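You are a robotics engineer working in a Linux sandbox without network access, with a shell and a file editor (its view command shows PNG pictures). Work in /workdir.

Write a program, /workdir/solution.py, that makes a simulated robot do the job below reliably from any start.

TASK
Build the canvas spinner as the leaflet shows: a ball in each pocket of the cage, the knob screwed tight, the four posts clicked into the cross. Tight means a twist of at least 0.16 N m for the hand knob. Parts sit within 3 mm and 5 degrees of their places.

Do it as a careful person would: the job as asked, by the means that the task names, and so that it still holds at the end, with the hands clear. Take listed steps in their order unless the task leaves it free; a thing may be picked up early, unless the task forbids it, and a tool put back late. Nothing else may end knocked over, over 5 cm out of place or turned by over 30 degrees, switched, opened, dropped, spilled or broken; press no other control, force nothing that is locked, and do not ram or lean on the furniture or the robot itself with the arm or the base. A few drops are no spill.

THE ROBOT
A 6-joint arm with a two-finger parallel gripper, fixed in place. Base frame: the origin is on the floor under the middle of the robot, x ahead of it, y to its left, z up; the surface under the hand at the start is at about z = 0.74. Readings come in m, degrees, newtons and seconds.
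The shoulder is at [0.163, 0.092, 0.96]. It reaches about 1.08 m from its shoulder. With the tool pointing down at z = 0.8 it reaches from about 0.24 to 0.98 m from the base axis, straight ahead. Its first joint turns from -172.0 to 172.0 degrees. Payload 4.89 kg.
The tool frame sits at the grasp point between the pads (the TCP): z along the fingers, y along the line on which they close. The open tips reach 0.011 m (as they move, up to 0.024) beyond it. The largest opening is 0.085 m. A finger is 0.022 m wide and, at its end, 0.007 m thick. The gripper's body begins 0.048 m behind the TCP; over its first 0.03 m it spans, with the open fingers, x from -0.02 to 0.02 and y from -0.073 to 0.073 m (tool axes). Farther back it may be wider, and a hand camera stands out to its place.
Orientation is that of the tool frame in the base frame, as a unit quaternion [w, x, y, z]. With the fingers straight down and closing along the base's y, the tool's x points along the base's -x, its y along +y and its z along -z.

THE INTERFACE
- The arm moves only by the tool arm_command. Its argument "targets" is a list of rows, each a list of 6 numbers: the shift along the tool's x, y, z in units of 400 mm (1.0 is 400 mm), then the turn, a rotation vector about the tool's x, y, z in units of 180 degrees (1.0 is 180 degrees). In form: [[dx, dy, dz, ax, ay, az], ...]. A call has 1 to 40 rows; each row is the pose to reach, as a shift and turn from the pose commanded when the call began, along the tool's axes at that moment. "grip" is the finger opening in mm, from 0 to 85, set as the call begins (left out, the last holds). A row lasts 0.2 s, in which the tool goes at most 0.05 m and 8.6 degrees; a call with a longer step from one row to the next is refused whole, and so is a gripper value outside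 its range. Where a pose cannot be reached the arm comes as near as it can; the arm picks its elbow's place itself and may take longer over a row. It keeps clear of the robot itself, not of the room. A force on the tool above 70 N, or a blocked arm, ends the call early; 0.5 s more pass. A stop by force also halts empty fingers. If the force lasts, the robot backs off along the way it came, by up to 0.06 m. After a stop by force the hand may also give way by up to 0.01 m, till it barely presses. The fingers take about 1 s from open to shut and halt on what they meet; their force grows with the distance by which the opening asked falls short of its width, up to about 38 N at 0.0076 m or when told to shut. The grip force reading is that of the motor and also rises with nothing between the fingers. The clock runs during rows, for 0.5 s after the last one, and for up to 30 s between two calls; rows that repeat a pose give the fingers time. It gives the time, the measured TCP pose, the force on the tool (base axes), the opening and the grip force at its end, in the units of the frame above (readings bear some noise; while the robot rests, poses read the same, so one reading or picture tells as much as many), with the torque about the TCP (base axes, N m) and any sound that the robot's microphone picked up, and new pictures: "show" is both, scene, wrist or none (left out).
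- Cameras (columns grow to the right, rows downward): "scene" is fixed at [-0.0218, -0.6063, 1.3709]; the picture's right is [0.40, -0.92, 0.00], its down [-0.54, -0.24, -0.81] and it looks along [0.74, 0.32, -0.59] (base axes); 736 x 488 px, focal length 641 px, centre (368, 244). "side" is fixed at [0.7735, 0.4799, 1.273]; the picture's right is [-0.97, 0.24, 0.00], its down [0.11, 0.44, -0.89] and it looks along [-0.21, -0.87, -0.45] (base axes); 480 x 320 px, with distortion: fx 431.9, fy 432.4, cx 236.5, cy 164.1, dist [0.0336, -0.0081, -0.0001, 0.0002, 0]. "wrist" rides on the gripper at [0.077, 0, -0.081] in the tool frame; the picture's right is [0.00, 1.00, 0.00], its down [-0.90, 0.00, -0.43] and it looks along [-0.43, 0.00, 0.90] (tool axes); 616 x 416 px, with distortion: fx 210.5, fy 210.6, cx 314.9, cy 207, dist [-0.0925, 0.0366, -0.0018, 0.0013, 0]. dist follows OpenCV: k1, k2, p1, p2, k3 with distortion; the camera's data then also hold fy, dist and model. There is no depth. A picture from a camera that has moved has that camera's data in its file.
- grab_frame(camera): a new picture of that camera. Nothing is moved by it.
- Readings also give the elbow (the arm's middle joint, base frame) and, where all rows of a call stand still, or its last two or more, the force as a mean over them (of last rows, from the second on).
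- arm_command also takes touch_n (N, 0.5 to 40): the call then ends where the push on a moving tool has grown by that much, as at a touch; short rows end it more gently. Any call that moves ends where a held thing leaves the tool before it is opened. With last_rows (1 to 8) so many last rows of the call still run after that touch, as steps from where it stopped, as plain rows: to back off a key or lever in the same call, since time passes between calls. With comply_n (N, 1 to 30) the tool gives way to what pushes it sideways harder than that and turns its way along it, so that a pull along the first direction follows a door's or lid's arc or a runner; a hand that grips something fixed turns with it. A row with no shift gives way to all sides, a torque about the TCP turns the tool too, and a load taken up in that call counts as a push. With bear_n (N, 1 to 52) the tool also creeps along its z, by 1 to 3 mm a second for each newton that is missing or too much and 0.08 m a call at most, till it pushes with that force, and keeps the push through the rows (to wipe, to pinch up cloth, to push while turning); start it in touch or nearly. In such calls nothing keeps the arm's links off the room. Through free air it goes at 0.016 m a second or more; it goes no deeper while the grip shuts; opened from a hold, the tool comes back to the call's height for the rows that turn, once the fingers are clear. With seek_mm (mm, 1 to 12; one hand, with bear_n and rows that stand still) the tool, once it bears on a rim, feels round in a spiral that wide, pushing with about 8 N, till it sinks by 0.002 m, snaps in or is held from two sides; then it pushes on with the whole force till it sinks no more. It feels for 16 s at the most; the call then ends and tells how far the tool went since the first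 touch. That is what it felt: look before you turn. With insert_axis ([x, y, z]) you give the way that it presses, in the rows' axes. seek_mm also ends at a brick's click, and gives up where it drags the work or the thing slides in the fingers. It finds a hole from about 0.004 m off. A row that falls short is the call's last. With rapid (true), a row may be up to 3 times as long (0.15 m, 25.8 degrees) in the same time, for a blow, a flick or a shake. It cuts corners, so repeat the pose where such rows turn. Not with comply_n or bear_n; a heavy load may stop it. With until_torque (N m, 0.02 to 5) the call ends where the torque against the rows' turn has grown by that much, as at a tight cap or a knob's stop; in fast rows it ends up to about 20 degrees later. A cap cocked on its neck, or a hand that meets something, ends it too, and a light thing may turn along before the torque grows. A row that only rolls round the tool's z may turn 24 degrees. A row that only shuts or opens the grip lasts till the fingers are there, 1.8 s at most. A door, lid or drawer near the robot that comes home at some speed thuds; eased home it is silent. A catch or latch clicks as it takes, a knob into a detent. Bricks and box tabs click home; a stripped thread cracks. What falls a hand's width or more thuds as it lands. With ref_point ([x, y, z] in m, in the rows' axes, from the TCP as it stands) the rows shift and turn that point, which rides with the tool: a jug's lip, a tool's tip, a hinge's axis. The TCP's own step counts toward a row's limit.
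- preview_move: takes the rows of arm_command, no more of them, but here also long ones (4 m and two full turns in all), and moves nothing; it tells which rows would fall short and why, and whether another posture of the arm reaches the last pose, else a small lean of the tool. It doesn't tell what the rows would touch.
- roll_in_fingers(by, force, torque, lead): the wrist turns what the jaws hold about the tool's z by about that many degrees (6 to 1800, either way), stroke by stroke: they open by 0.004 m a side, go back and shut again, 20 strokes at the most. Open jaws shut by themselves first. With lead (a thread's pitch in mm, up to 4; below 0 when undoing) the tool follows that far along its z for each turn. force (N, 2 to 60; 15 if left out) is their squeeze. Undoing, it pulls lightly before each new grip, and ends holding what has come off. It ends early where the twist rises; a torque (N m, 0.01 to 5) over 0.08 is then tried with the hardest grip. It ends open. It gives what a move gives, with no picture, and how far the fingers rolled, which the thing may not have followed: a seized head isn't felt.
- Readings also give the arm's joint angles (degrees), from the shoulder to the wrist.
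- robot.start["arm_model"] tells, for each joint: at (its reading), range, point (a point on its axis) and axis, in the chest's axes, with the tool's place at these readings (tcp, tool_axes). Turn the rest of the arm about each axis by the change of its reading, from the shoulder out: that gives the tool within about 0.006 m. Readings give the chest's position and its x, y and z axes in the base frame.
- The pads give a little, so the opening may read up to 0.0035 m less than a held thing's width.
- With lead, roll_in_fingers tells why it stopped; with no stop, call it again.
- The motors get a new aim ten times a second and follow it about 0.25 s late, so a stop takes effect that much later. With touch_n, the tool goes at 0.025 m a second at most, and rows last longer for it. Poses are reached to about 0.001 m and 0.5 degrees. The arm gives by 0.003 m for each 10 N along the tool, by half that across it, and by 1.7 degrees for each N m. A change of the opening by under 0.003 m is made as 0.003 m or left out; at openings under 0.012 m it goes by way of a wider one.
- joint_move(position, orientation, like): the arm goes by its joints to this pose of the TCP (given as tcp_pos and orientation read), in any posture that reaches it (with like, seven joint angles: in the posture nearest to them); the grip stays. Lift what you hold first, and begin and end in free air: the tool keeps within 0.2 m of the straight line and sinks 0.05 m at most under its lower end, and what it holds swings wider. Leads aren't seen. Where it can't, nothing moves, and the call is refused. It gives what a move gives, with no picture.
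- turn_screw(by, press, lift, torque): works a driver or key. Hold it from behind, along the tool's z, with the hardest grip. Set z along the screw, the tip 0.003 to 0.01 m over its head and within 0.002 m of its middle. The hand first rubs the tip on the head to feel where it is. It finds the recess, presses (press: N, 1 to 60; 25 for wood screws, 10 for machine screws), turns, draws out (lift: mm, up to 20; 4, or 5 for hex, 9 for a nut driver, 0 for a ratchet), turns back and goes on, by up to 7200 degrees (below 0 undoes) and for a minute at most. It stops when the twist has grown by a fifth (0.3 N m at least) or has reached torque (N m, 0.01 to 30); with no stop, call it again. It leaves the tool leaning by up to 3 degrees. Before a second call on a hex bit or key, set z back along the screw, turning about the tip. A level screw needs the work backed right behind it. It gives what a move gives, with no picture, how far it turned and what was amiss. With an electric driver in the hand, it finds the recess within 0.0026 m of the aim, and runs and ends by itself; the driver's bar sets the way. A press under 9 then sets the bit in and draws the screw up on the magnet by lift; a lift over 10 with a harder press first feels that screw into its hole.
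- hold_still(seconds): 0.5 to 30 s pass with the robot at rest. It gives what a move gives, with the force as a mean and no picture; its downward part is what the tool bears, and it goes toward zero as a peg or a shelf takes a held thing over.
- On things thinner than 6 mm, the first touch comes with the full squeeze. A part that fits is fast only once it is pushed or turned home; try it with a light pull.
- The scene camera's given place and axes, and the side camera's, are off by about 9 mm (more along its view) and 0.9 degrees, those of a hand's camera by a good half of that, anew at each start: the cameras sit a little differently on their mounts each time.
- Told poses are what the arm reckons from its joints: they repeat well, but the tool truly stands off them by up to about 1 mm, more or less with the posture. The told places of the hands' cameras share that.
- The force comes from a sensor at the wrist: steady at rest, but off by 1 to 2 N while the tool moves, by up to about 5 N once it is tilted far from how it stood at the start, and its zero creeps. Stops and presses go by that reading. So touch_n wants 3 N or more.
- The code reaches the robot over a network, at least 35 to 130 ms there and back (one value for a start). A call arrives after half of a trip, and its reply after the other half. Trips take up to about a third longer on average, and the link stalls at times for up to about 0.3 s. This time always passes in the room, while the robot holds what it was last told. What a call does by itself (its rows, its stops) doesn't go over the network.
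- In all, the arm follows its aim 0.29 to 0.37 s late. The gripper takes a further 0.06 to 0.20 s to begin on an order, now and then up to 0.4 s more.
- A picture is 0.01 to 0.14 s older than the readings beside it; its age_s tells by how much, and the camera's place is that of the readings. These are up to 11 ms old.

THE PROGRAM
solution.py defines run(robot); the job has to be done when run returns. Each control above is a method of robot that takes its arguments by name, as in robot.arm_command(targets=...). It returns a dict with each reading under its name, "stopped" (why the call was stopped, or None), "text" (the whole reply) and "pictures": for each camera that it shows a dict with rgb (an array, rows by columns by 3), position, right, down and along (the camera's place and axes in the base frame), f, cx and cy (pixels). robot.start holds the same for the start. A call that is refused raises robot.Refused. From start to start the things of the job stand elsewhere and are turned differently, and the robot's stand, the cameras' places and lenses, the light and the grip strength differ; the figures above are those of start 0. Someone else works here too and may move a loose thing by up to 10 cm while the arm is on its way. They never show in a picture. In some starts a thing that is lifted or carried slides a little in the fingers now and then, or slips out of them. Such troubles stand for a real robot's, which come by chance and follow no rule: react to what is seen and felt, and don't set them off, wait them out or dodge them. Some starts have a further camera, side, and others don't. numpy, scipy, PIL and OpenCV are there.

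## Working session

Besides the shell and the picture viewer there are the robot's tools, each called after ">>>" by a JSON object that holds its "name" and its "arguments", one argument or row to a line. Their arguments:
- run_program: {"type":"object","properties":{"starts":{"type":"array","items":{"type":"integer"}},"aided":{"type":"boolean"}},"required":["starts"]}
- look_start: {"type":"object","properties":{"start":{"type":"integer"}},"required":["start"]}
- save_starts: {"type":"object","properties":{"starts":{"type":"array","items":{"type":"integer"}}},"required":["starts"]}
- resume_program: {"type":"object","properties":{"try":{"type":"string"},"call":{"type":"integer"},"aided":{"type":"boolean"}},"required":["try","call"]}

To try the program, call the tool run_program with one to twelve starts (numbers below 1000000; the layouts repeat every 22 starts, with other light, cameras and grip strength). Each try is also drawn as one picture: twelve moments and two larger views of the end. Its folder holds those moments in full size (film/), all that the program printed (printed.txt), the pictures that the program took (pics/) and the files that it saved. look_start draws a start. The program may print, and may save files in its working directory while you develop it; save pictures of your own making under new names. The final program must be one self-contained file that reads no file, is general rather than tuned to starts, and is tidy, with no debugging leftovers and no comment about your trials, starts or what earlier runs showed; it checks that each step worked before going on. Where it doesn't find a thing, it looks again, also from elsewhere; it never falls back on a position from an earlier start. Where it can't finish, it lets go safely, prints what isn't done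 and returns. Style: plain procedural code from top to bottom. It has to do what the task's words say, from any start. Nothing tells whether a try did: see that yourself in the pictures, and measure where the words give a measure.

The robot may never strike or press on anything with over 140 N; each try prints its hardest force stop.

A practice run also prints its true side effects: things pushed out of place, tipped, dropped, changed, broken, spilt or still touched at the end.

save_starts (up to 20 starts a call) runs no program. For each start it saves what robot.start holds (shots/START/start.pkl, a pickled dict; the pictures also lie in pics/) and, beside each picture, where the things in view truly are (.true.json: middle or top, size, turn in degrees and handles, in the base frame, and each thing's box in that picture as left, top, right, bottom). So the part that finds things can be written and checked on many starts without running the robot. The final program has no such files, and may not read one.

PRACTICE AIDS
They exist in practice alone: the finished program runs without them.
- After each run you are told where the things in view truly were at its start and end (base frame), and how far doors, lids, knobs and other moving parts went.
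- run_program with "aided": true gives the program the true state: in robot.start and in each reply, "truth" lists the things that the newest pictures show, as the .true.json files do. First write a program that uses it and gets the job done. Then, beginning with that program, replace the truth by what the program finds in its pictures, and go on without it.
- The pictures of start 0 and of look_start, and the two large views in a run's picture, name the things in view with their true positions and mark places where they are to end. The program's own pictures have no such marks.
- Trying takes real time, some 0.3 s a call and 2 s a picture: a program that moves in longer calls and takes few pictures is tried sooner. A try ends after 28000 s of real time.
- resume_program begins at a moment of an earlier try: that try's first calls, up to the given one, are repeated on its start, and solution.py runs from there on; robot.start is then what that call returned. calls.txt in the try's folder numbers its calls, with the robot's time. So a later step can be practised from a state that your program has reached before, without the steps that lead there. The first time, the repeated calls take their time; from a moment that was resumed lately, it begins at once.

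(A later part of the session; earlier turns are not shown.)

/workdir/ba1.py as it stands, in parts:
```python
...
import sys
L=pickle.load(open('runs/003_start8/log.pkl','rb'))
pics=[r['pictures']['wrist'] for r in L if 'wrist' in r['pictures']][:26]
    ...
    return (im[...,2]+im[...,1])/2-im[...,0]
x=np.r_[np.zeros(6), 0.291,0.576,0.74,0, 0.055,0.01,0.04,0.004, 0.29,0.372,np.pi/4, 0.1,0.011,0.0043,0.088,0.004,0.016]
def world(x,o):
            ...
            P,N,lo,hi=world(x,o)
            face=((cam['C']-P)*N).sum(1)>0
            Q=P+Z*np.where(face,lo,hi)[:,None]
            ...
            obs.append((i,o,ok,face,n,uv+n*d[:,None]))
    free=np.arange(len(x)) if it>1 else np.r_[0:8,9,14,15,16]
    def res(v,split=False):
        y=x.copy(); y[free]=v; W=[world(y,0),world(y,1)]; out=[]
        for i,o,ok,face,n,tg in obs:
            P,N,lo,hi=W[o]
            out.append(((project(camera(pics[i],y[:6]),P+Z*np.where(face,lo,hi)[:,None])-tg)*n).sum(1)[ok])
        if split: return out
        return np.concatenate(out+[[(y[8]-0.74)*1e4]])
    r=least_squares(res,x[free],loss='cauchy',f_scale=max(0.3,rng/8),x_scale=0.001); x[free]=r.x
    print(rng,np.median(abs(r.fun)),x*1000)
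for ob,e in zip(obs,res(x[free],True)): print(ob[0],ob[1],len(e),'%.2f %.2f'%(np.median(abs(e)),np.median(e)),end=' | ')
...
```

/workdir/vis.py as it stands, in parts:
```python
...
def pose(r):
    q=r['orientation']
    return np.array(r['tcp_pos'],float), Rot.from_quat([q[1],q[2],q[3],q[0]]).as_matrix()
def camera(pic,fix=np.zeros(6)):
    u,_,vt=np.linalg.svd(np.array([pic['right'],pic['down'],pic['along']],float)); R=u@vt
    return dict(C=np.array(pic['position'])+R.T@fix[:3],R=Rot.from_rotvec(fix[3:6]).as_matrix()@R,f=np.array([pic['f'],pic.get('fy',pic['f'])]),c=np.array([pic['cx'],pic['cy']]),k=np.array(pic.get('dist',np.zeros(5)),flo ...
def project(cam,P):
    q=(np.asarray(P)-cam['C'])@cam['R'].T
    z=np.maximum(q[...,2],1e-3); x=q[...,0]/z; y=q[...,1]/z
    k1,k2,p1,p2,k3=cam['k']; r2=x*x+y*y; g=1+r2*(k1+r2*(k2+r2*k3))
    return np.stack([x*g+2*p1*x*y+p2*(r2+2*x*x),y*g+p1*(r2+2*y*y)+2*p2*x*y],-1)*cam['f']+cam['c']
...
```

```bash
cd /workdir; d=$(ls -d runs/* | tail -1); echo $d; cut -c1-230 $d/printed.txt
```

```text
runs/004_start8
 6 err [-0.6  0.1  0. ] [-0.07 -0.15 -0.3 ] None 2.3 [0.3, -0.4, -1.0] [0.47, 0.37, -0.74] cam [ 77.4   1.  -80.5] [ 20.15  20.18 -88.55]
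 3 err [0.  0.1 0. ] [ 0.08 -0.21 -0.3 ] None 4.1 [0.6, 0.1, -0.5] [1.11, 0.32, -0.92] cam [ 77.    0.4 -80.4] [ 20.15  20.19 -88.58]
small 1 err [-0.4  0.1  0.1] [ 0.08 -0.21 -0.3 ] None 5.0 [0.5, 0.4, -0.4] None cam [ 77.2   0.6 -80.6] [ 20.14  20.19 -88.58]
small 1 err [-0.7  0.1  0.1] [-0.07 -0.15 -0.3 ] None 5.9 [1.0, 0.1, -0.4] None cam [ 77.4   0.8 -80.5] [ 20.14  20.19 -88.58]
small 1 err [ 0.1 -0.4  0.2] [-0.07 -0.15 -0.3 ] None 6.9 [0.5, -0.2, -0.9] None cam [ 76.8   0.1 -80.5] [ 20.14  20.18 -88.58]
small 1 err [-0.2 -0.4  0.2] [-0.07 -0.15 -0.3 ] None 7.8 [0.3, 0.0, -0.8] None cam [ 77.1   0.4 -80.5] [ 20.14  20.19 -88.58]
rest 1 err [-0.2 -0.4  0.2] [-0.07 -0.15 -0.3 ] None 9.2 [0.4, 0.4, -0.8] [0.51, 0.03, -0.91] cam [ 77.1   0.4 -80.4] [ 20.14  20.19 -88.58]
back 1 err [ 0.3 -0.1  0.1] [-0.07 -0.15 -0.3 ] None 10.5 [0.5, 0.0, -0.9] [0.55, 0.04, -1.06] cam [ 77.    0.2 -80.5] [ 20.15  20.18 -88.59]
mid 10 err [-0.05 -0.57  0.5 ] [-0.1  -0.16 -0.02] None 13.6 [0.9, 0.9, 0.1] [0.67, 1.3, 0.13] cam [ 76.6  -0.5 -81.1] [ 20.15  19.91 -88.32]
mid 9 err [-0.51 -0.41 -0.2 ] [-0.06  0.1  -0.25] None 16.6 [0.6, 0.6, -0.4] [0.66, 0.42, -0.59] cam [ 76.5   0.2 -80.5] [ 20.07  19.79 -88.57]
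mid 4 err [ 0.23 -0.42  0.26] [0.07 0.09 0.1 ] None 18.5 [0.5, 0.6, -0.2] [0.85, 0.62, -0.66] cam [ 76.7  -0.5 -80.7] [ 20.23  19.85 -88.35]
mid 9 err [ 0.08 -0.44  0.16] [-0.03  0.19 -0.34] None 21.4 [-0.4, 0.9, -0.6] [0.15, 0.64, -0.5] cam [ 77.5   0.2 -80.5] [ 20.24  20.11 -88.68]
mid 6 err [-0.22 -0.31  0.43] [ 0.14 -0.1   0.05] None 23.8 [1.5, 1.0, -0.3] [1.03, 0.78, -0.04] cam [ 76.6   0.5 -81.2] [ 20.01  20.23 -88.29]
mid 9 err [ 0.   -0.11  0.3 ] [ 0.05 -0.25  0.05] None 26.7 [0.9, 0.3, -0.2] [0.87, 0.28, -0.19] cam [ 76.5  -0.3 -81. ] [ 19.74  20.   -88.34]
mid 5 err [-0.05 -0.05  0.74] [-0.01  0.04 -0.16] None 28.8 [0.4, 0.0, 0.0] [0.34, 0.52, -0.25] cam [ 77.2  -0.  -81.3] [ 19.9   20.12 -88.46]
mid 13 err [-0.25  0.21  0.45] [ 0.01 -0.03  0.15] None 32.6 [1.3, -0.3, -0.1] [1.19, -0.14, -0.45] cam [ 76.7   0.2 -80.9] [ 20.13  20.03 -88.13]
cross 14 err [ 0.05 -0.27  0.2 ] [-0.12  0.1   0.1 ] None 36.5 [0.5, 1.3, 0.0] [0.54, 1.13, 0.08] cam [ 76.4   0.4 -81. ] [ 19.88  19.93 -88.28]
cross 9 err [-0.41 -0.31  0.3 ] [ 0.22  0.08 -0.18] None 39.4 [-0.1, 1.2, -0.7] [0.07, 1.16, -0.64] cam [ 77.   -0.  -80.8] [ 20.35  19.86 -88.4 ]
cross 4 err [-0.19 -0.07  0.16] [-0.24 -0.02 -0.16] None 41.5 [1.1, 0.2, -0.7] [1.2, 0.38, 0.01] cam [ 76.7   0.5 -81.1] [ 19.88  20.01 -88.48]
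cross 9 err [-0.51 -0.15  0.46] [ 0.04 -0.14  0.06] None 44.4 [0.6, 0.4, -0.6] [0.98, 0.35, -0.52] cam [ 76.6   0.5 -81.2] [ 19.92  20.17 -88.2 ]
cross 6 err [-0.37 -0.05  0.27] [ 0.06  0.04 -0.27] None 46.7 [1.5, 0.3, -1.0] [1.43, 0.31, -0.64] cam [ 76.6   0.2 -81.2] [ 20.22  20.19 -88.49]
cross 9 err [-0.2  -0.11  1.1 ] [-0.03  0.11 -0.09] None 49.7 [2.6, 0.9, -0.3] [2.3, 0.68, -0.36] cam [ 77.   -0.3 -81.3] [ 20.07  20.11 -88.46]
cross 5 err [ 0.32 -0.11  0.79] [ 0.    0.16 -0.05] None 51.8 [0.2, 0.1, -0.2] [0.47, 0.15, -0.31] cam [ 77.3   0.3 -81.2] [ 19.95  20.19 -88.33]
cross 13 err [ 0.18 -0.55  0.14] [-0.12  0.31  0.05] None 55.5 [0.4, 0.1, -0.6] [0.32, 0.15, -0.61] cam [ 76.6  -0.6 -80.9] [ 20.18  19.67 -88.39]
cage 14 err [-0.15 -0.47  0.5 ] [-0.04  0.08 -0.03] None 59.5 [0.1, 0.3, 0.6] [0.32, 0.72, 0.54] cam [ 76.7  -0.1 -80.9] [ 19.98  19.89 -88.36]
cage 9 err [-0.31 -0.31  0.4 ] [-0.29  0.31  0.18] None 62.4 [1.0, 0.1, -0.3] [0.93, 0.47, -0.09] cam [ 76.3   0.  -81.2] [ 19.79  19.72 -88.24]
cage 4 err [-0.29 -0.57  0.16] [ 0.11 -0.01  0.1 ] None 64.3 [1.0, 0.6, -0.7] [1.35, 0.57, -0.64] cam [ 77.6  -0.3 -80.6] [ 20.2   19.97 -88.31]
cage 9 err [-0.11 -0.25  0.16] [ 0.1  -0.05 -0.03] None 67.3 [-0.4, -0.1, -1.0] [-0.17, 0.29, -0.72] cam [ 77.2   0.1 -80.6] [ 20.07  20.22 -88.31]
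cage 6 err [-0.37  0.05  0.27] [ 0.02  0.24 -0.17] None 69.6 [1.0, 0.7, -0.3] [1.16, 0.63, -0.15] cam [ 76.5  -0.1 -80.9] [ 20.37  19.99 -88.41]
cage 9 err [ 0.   -1.01  0.8 ] [ 0.1  -0.14 -0.17] None 72.5 [1.2, 0.0, -0.7] [1.31, 0.29, -0.44] cam [ 76.9   0.8 -81.4] [ 19.72  20.09 -88.47]
cage 5 err [ 0.12 -0.91 -0.11] [ 0.02 -0.08  0.18] None 74.7 [-0.3, 1.0, -0.1] [-0.21, 0.87, -0.33] cam [ 77.    0.4 -80.8] [ 19.84  19.96 -88.14]
cage 13 err [-0.42 -0.15  0.14] [0.03 0.14 0.15] None 78.4 [1.0, 0.3, -0.4] [1.11, 0.32, -0.27] cam [ 76.7   0.2 -80.7] [ 20.18  19.94 -88.19]
 6 err [-0.3 -0.8  0.1] [ 0.08 -0.21  0.06] None 80.7 [0.3, 0.9, -1.2] [0.75, -0.09, -0.85] 
foot 1 err [-0.18 -0.22  0.15] [-0.11 -0.17  0.11] None 82.1 [0.0, 0.6, -0.1] [0.29, 0.56, -0.62] cam [ 77.4   0.1 -80.8] [ 20.01  20.15 -88.2 ]
foot 8 err [-0.31 -0.62  0.15] [ 0.12 -0.   -0.09] None 84.8 [0.3, 1.1, -0.8] [0.45, 0.64, -0.76] cam [ 76.9   0.5 -80.7] [ 20.15  20.16 -88.49]
foot 9 err [-0.07 -0.49  0.25] [-0.17 -0.16  0.12] None 87.8 [2.1, 0.7, 0.6] [1.96, 0.71, 1.06] cam [ 77.2  -0.4 -81. ] [ 20.07  19.99 -88.19]
foot 4 err [-0.02 -0.31  0.36] [-0.06 -0.06  0.19] None 89.7 [1.7, 1.8, 2.1] [1.29, 1.8, 1.73] cam [ 77.2  -0.4 -81.7] [ 20.07  19.91 -88.3 ]
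 7 err [ 0.2 -0.3  0.2] [ 0.19 -0.17 -0.19] None 92.2 [-0.4, 0.1, -0.9] [-0.32, 0.09, -1.03] 
 1 err [ 0.  -0.7  0.5] [ 0.    0.   -0.19] None 93.6 [0.1, 1.1, -0.2] [0.79, 0.7, -0.31] 
 2 err [-0.3 -0.2  0.6] [ 0.    0.   -0.19] None 95.1 [1.0, -0.1, 0.0] [1.04, 0.34, -0.68] 
platform 24 err [-0.5 -0.2 10.9] [ 0.    0.   -0.19] stopped in row 20: the force on the tool changed by as much as was asked; the commanded pose now lies on the row's line, as far along as the tool got 99.6 [0.5, 0.9, 0.3] None 
    [0.4955, 0.4028, 0.7859] t: 99.6 / tcp_pos: [0.4955, 0.4028, 0.7859] / orientation: [0.0, -0.35, 0.937, 0.0] / wrist_force: [0.5, 0.9, 0.3] / moment: [-0.09, 0.07, 0.01] / opening: 0.0 / 
    [0.4955, 0.4028, 0.7859] [0.31, 0.91, -0.06]
up 3 err [-0.4 -0.5 -0.3] [ 0.    0.   -0.19] None 102.9 [0.5, 0.2, -0.4] [0.16, 0.03, -0.05] 
 1 err [ 0.1 -0.6  0.2] [ 0.04 -0.11 -0.19] None 104.2 [1.5, 1.5, -0.8] [0.87, 1.06, -0.57] 
 1 err [-0.5 -0.4 -0.1] [ 0.    0.   -0.19] None 105.5 [1.0, 0.6, 0.2] [1.18, 0.68, -0.01] 
stud 24 err [ 0.1 -0.7 15.5] [ 0.    0.   -0.19] stopped in row 16: the force on the tool changed by as much as was asked; the commanded pose now lies on the row's line, as far along as the tool got 109.3 [0.7, 0.4, 0.0] None 
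    [0.4611, 0.4023, 0.8405] t: 109.3 / tcp_pos: [0.4611, 0.4023, 0.8405] / orientation: [0.0, -0.35, 0.937, 0.0] / wrist_force: [0.7, 0.4, 0.0] / moment: [-0.02, 0.08, 0.0] / opening: 0.0 / 
    [0.4611, 0.4023, 0.8405] [0.78, 0.56, 0.01]
up 1 err [ 0.1 -0.8 -0.3] [ 0.    0.   -0.19] None 112.3 [0.8, 0.2, -0.7] [0.63, 0.12, -0.45] 
 3 err [-0.4 -0.6  0.4] [ 0.04 -0.11 -0.19] None 114.0 [0.8, 0.8, -0.3] [0.86, 0.17, -0.51] 
 3 err [-0.3 -0.7  0. ] [ 0.    0.   -0.19] None 115.8 [0.7, 1.3, 0.6] [0.86, 0.9, -0.1] 
table 24 err [-0.5 -0.4 13.8] [ 0.    0.   -0.19] stopped in row 17: the force on the tool changed by as much as was asked; the commanded pose now lies on the row's line, as far along as the tool got 119.8 [0.3, 1.1, 0.7] None 
    [0.5205, 0.2926, 0.7638] t: 119.8 / tcp_pos: [0.5205, 0.2926, 0.7638] / orientation: [0.0, -0.35, 0.937, 0.0] / wrist_force: [0.3, 1.1, 0.7] / moment: [-0.15, 0.03, 0.01] / opening: 0.0
    [0.5205, 0.2926, 0.7638] [0.44, 1.34, 0.6]
up 3 err [-0.2 -0.3  0. ] [ 0.04 -0.11 -0.19] None 123.0 [0.8, 0.6, -1.3] [0.54, 0.54, -0.44] 
 6 err [-0.1 -0.6  0.1] [ 0.04 -0.11 -0.19] None 125.4 [0.4, 0.2, -0.7] [-0.35, 0.74, -0.67] 
 2 err [ 0.1 -0.5 -0.2] [ 0.    0.   -0.19] None 126.9 [0.4, 0.4, 0.2] [0.92, 0.51, -0.29] 
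crosshub 24 err [ 0.3 -0.1 12.7] [ 0.    0.   -0.19] stopped in row 18: the force on the tool changed by as much as was asked; the commanded pose now lies on the row's line, as far along as the tool got 131.1 [0.3, 1.0, 0.1] None 
    [0.2903, 0.3719, 0.7877] t: 131.1 / tcp_pos: [0.2903, 0.3719, 0.7877] / orientation: [0.0, -0.35, 0.937, 0.0] / wrist_force: [0.3, 1.0, 0.1] / moment: [-0.14, 0.02, 0.02] / opening: 0.0
    [0.2903, 0.3719, 0.7877] [0.49, 0.94, -0.14]
up 3 err [-0.5 -0.5  0.4] [ 0.04 -0.11 -0.19] None 134.5 [0.5, 0.8, -0.2] [-0.09, 0.44, 0.08] 
 1 err [-0.4 -0.2 -0.6] [ 0.    0.   -0.19] None 135.8 [0.6, -0.1, 0.1] [0.8, 0.7, -0.16] 
 2 err [ 0.2 -0.8 -0.7] [ 0.    0.   -0.19] None 137.3 [0.0, 0.8, -0.4] [0.73, 1.17, -0.81] 
crossarm 24 err [-0.2 -0.1 12.9] [ 0.    0.   -0.19] stopped in row 17: the force on the tool changed by as much as was asked; the commanded pose now lies on the row's line, as far along as the tool got 141.4 [-0.2, 0.4, -1.0] Non
    [0.3148, 0.3969, 0.7779] t: 141.4 / tcp_pos: [0.3148, 0.3969, 0.7779] / orientation: [0.0, -0.35, 0.937, 0.0] / wrist_force: [-0.2, 0.4, -1.0] / moment: [-0.04, -0.03, 0.0] / opening: 0
    [0.3149, 0.397, 0.7778] [0.09, 0.26, -0.51]
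up 3 err [-0.3 -0.5  0. ] [ 0.    0.   -0.19] None 144.7 [0.6, 0.2, -0.8] [0.28, 0.11, -0.46] 
 5 err [-0.7 -0.4  0.2] [ 0.    0.   -0.19] None 146.8 [0.7, 0.9, -1.1] [0.49, 1.34, -0.85] 
 2 err [-0.3 -0.3  0. ] [ 0.04 -0.11 -0.19] None 148.3 [0.2, 1.1, 0.2] [0.48, 1.31, -0.71] 
cageplate 24 err [-0.2 -0.2 14.8] [ 0.    0.   -0.19] stopped in row 17: the force on the tool changed by as much as was asked; the commanded pose now lies on the row's line, as far along as the tool got 152.2 [0.2, 0.5, -0.1] Non
    [0.2608, 0.5958, 0.7698] t: 152.2 / tcp_pos: [0.2608, 0.5958, 0.7698] / orientation: [0.0, -0.35, 0.937, 0.0] / wrist_force: [0.2, 0.5, -0.1] / moment: [-0.05, 0.02, 0.02] / opening: 0.
    [0.2608, 0.5958, 0.7698] [0.06, 0.45, -0.1]
up 3 err [-0.2 -0.2 -0.4] [ 0.    0.   -0.19] None 155.5 [1.4, 0.2, -1.1] [0.85, 0.25, -0.51] 
 10 err [ 0.2 -1.   0.3] [ 0.    0.   -0.19] None 158.7 [0.0, 0.8, -0.3] [0.73, 0.67, -0.23] 
 2 err [ 0.1 -0.6  0.4] [ 0.    0.   -0.19] None 160.2 [0.6, 0.2, -0.1] [0.92, 0.34, -0.5] 
board 24 err [-0.2 -0.4 11.7] [ 0.    0.   -0.19] stopped in row 19: the force on the tool changed by as much as was asked; the commanded pose now lies on the row's line, as far along as the tool got 164.5 [0.5, 0.5, 0.7] None 
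    [0.6778, 0.4296, 0.7767] t: 164.5 / tcp_pos: [0.6778, 0.4296, 0.7767] / orientation: [0.0, -0.35, 0.937, 0.0] / wrist_force: [0.5, 0.5, 0.7] / moment: [-0.05, 0.06, 0.01] / opening: 0.0
    [0.6778, 0.4296, 0.7767] [0.16, 0.32, 0.22]
up 3 err [-0.4 -0.5  0. ] [ 0.    0.   -0.19] None 167.8 [0.4, 0.6, -0.5] [0.17, 0.47, -0.41] 
```

```bash
cd /workdir; sed -i 's#runs/003_start8#runs/004_start8#; s#\[:26\]#[8:32]#; s#\[\[(y\[8\]-0.74)\*1e4\]\]#[[0]]#' ba1.py
python3 - <<'E'
s=open('/workdir/ba1.py').read()
s=s.replace("x=np.r_[np.zeros(6), 0.291,0.576,0.74,0, 0.055,0.01,0.04,0.004, 0.29,0.372,np.pi/4, 0.1,0.011,0.0043,0.088,0.004,0.016]","x=np.r_[np.zeros(6), 0.291,0.576,0.74,0.3127, 0.055,0.0095,0.04,0.006, 0.29,0.372,np.pi/4, 0.1,0.012,0.0041,0.086,0.004,0.014]")
s=s.replace("face=((cam['C']-P)*N).sum(1)>0","face=np.zeros(len(P),bool)")
s=s.replace("np.arange(len(x)) if it>1","np.delete(np.arange(len(x)),[8,21]) if it>1")
s=s.replace("    print(rng,","    if it>5: print(rng,")
open('/workdir/ba1.py','w').write(s)
E
python3 ba1.py; python3 - <<'E'
import glob,cv2,numpy as np,pickle
L=pickle.load(open('/workdir/runs/004_start8/log.pkl','rb'))
P=[r['pictures']['wrist']['rgb'][...,::-1] for r in L if r['tag']=='foot']
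cv2.imwrite('/workdir/v/a.png',np.hstack([cv2.resize(p[110:300,200:440],None,fx=4,fy=4,interpolation=cv2.INTER_CUBIC) for p in P[2:]]))
E
```

```text
3 0.19276353952627834 [ -2.7685  -2.5957   2.2458   0.1275   2.1987   2.5269 290.4914 576.5028 740.     313.0397  55.0852   9.3895  39.8946   4.7159 289.9331 372.6627 785.075   99.928   12.0732   3.9415  86.0431   4.
  12.1571]
3 0.19175581028319696 [ -2.7659  -2.6044   2.247    0.1731   2.2057   2.5546 290.4846 576.503  740.     313.0124  55.0845   9.3891  39.8935   4.7134 289.9343 372.6655 785.0769  99.9287  12.0737   3.9437  86.0409   4.
  12.1553]
0 0 160 0.18 -0.08 | 0 1 98 0.20 -0.12 | 1 1 180 0.12 -0.07 | 2 0 94 0.23 -0.21 | 2 1 180 0.17 -0.07 | 3 1 173 0.21 0.03 | 4 1 180 0.18 -0.10 | 5 0 157 0.25 -0.14 | 5 1 135 0.40 -0.08 | 6 0 160 0.22 -0.20 | 6 1 180 0.18 -0.00 | 7 1 159 0.17 0.10 | 8 0 160 0.39 -0.15 | 8 1 143 0.11 0.07 | 9 1 142 0.23 0.01 | 10 1 147 0.18 -0.06 | 11 1 149 0.26 -0.12 | 12 1 137 0.15 -0.01 | 13 0 143 0.19 -0.03 | 13 1 118 0.08 0.03 | 14 0 160 0.17 -0.06 | 14 1 157 0.29 -0.01 | 15 1 124 0.32 -0.18 | 16 0 146 0.14 0.12 | 17 0 142 0.15 0.09 | 17 1 149 0.28 0.14 | 18 0 160 0.22 0.05 | 19 0 160 0.13 -0.05 | 20 0 141 0.18 0.08 | 20 1 138 0.16 0.01 | 21 0 140 0.15 0.08 | 21 1 91 0.20 0.14 | 22 0 160 0.14 -0.02 | 22 1 109 0.27 0.07 | 23 0 142 0.17 0.08 | 
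```

View /workdir/v/a.png

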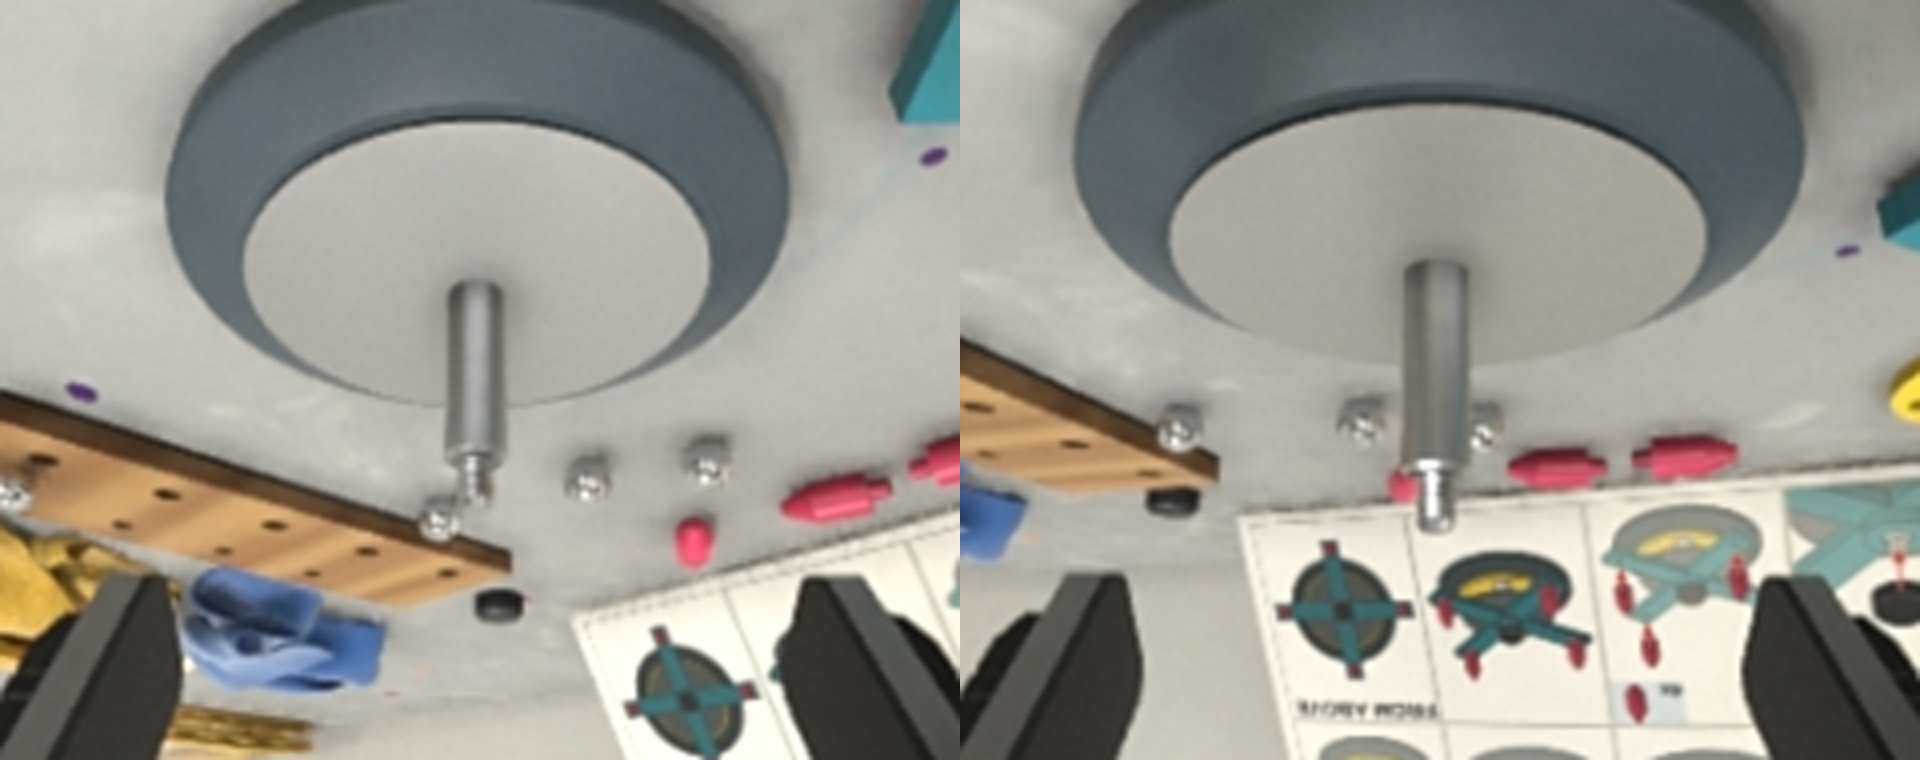

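```bash
cd /workdir
python3 - <<'E'
from vis import *
out=[]
for s in (10,12,19,5):
    d=pickle.load(open(f'shots/{s}/start.pkl','rb')); pic=d['pictures']['scene']; cam=camera(pic); p,R=pose(d)
    c=project(cam,p+R@[0.02,0,-0.06]).astype(int); S=4
    im=cv2.copyMakeBorder(pic['rgb'][...,::-1],150,150,150,150,cv2.BORDER_CONSTANT)
    im=im[c[1]+150-110:c[1]+150+110,c[0]+150-110:c[0]+150+110]
    im=(255*(im/255.)**0.5).astype(np.uint8); im=cv2.resize(im,None,fx=S,fy=S,interpolation=cv2.INTER_CUBIC)
    for q,col in(([0,0,0],(0,0,255)),([0.077,0,-0.081],(0,255,0)),([0.077,0.02,-0.081],(0,255,0)),([0.077,-0.02,-0.081],(0,255,0)),([0.077,0,-0.101],(255,0,0)),([0,0.0425,0.011],(0,0,255)),([0,-0.0425,0.011],(0,0,255))):
        u=(project(cam,p+R@q)-c+110+0.5)*S; cv2.circle(im,(int(u[0]),int(u[1])),4,col,-1)
    out.append(im); print(s,np.linalg.norm(cam['C']-p),cam['f'],R.T@(cam['C']-p))
cv2.imwrite('v/a.png',cv2.resize(np.vstack([np.hstack(out[:2]),np.hstack(out[2:])]),None,fx=.75,fy=.75))
E
```

```text
10 0.7398342854991246 [670.4 670.4] [-0.6346  0.1985 -0.3244]
12 0.6147382288421634 [664.4 664.4] [-0.4296  0.312  -0.3098]
19 0.6388854513917186 [578.2 578.2] [-0.2787 -0.2413 -0.5218]
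5 0.6789146043502085 [623. 623.] [-0.5914  0.0122 -0.3332]
```

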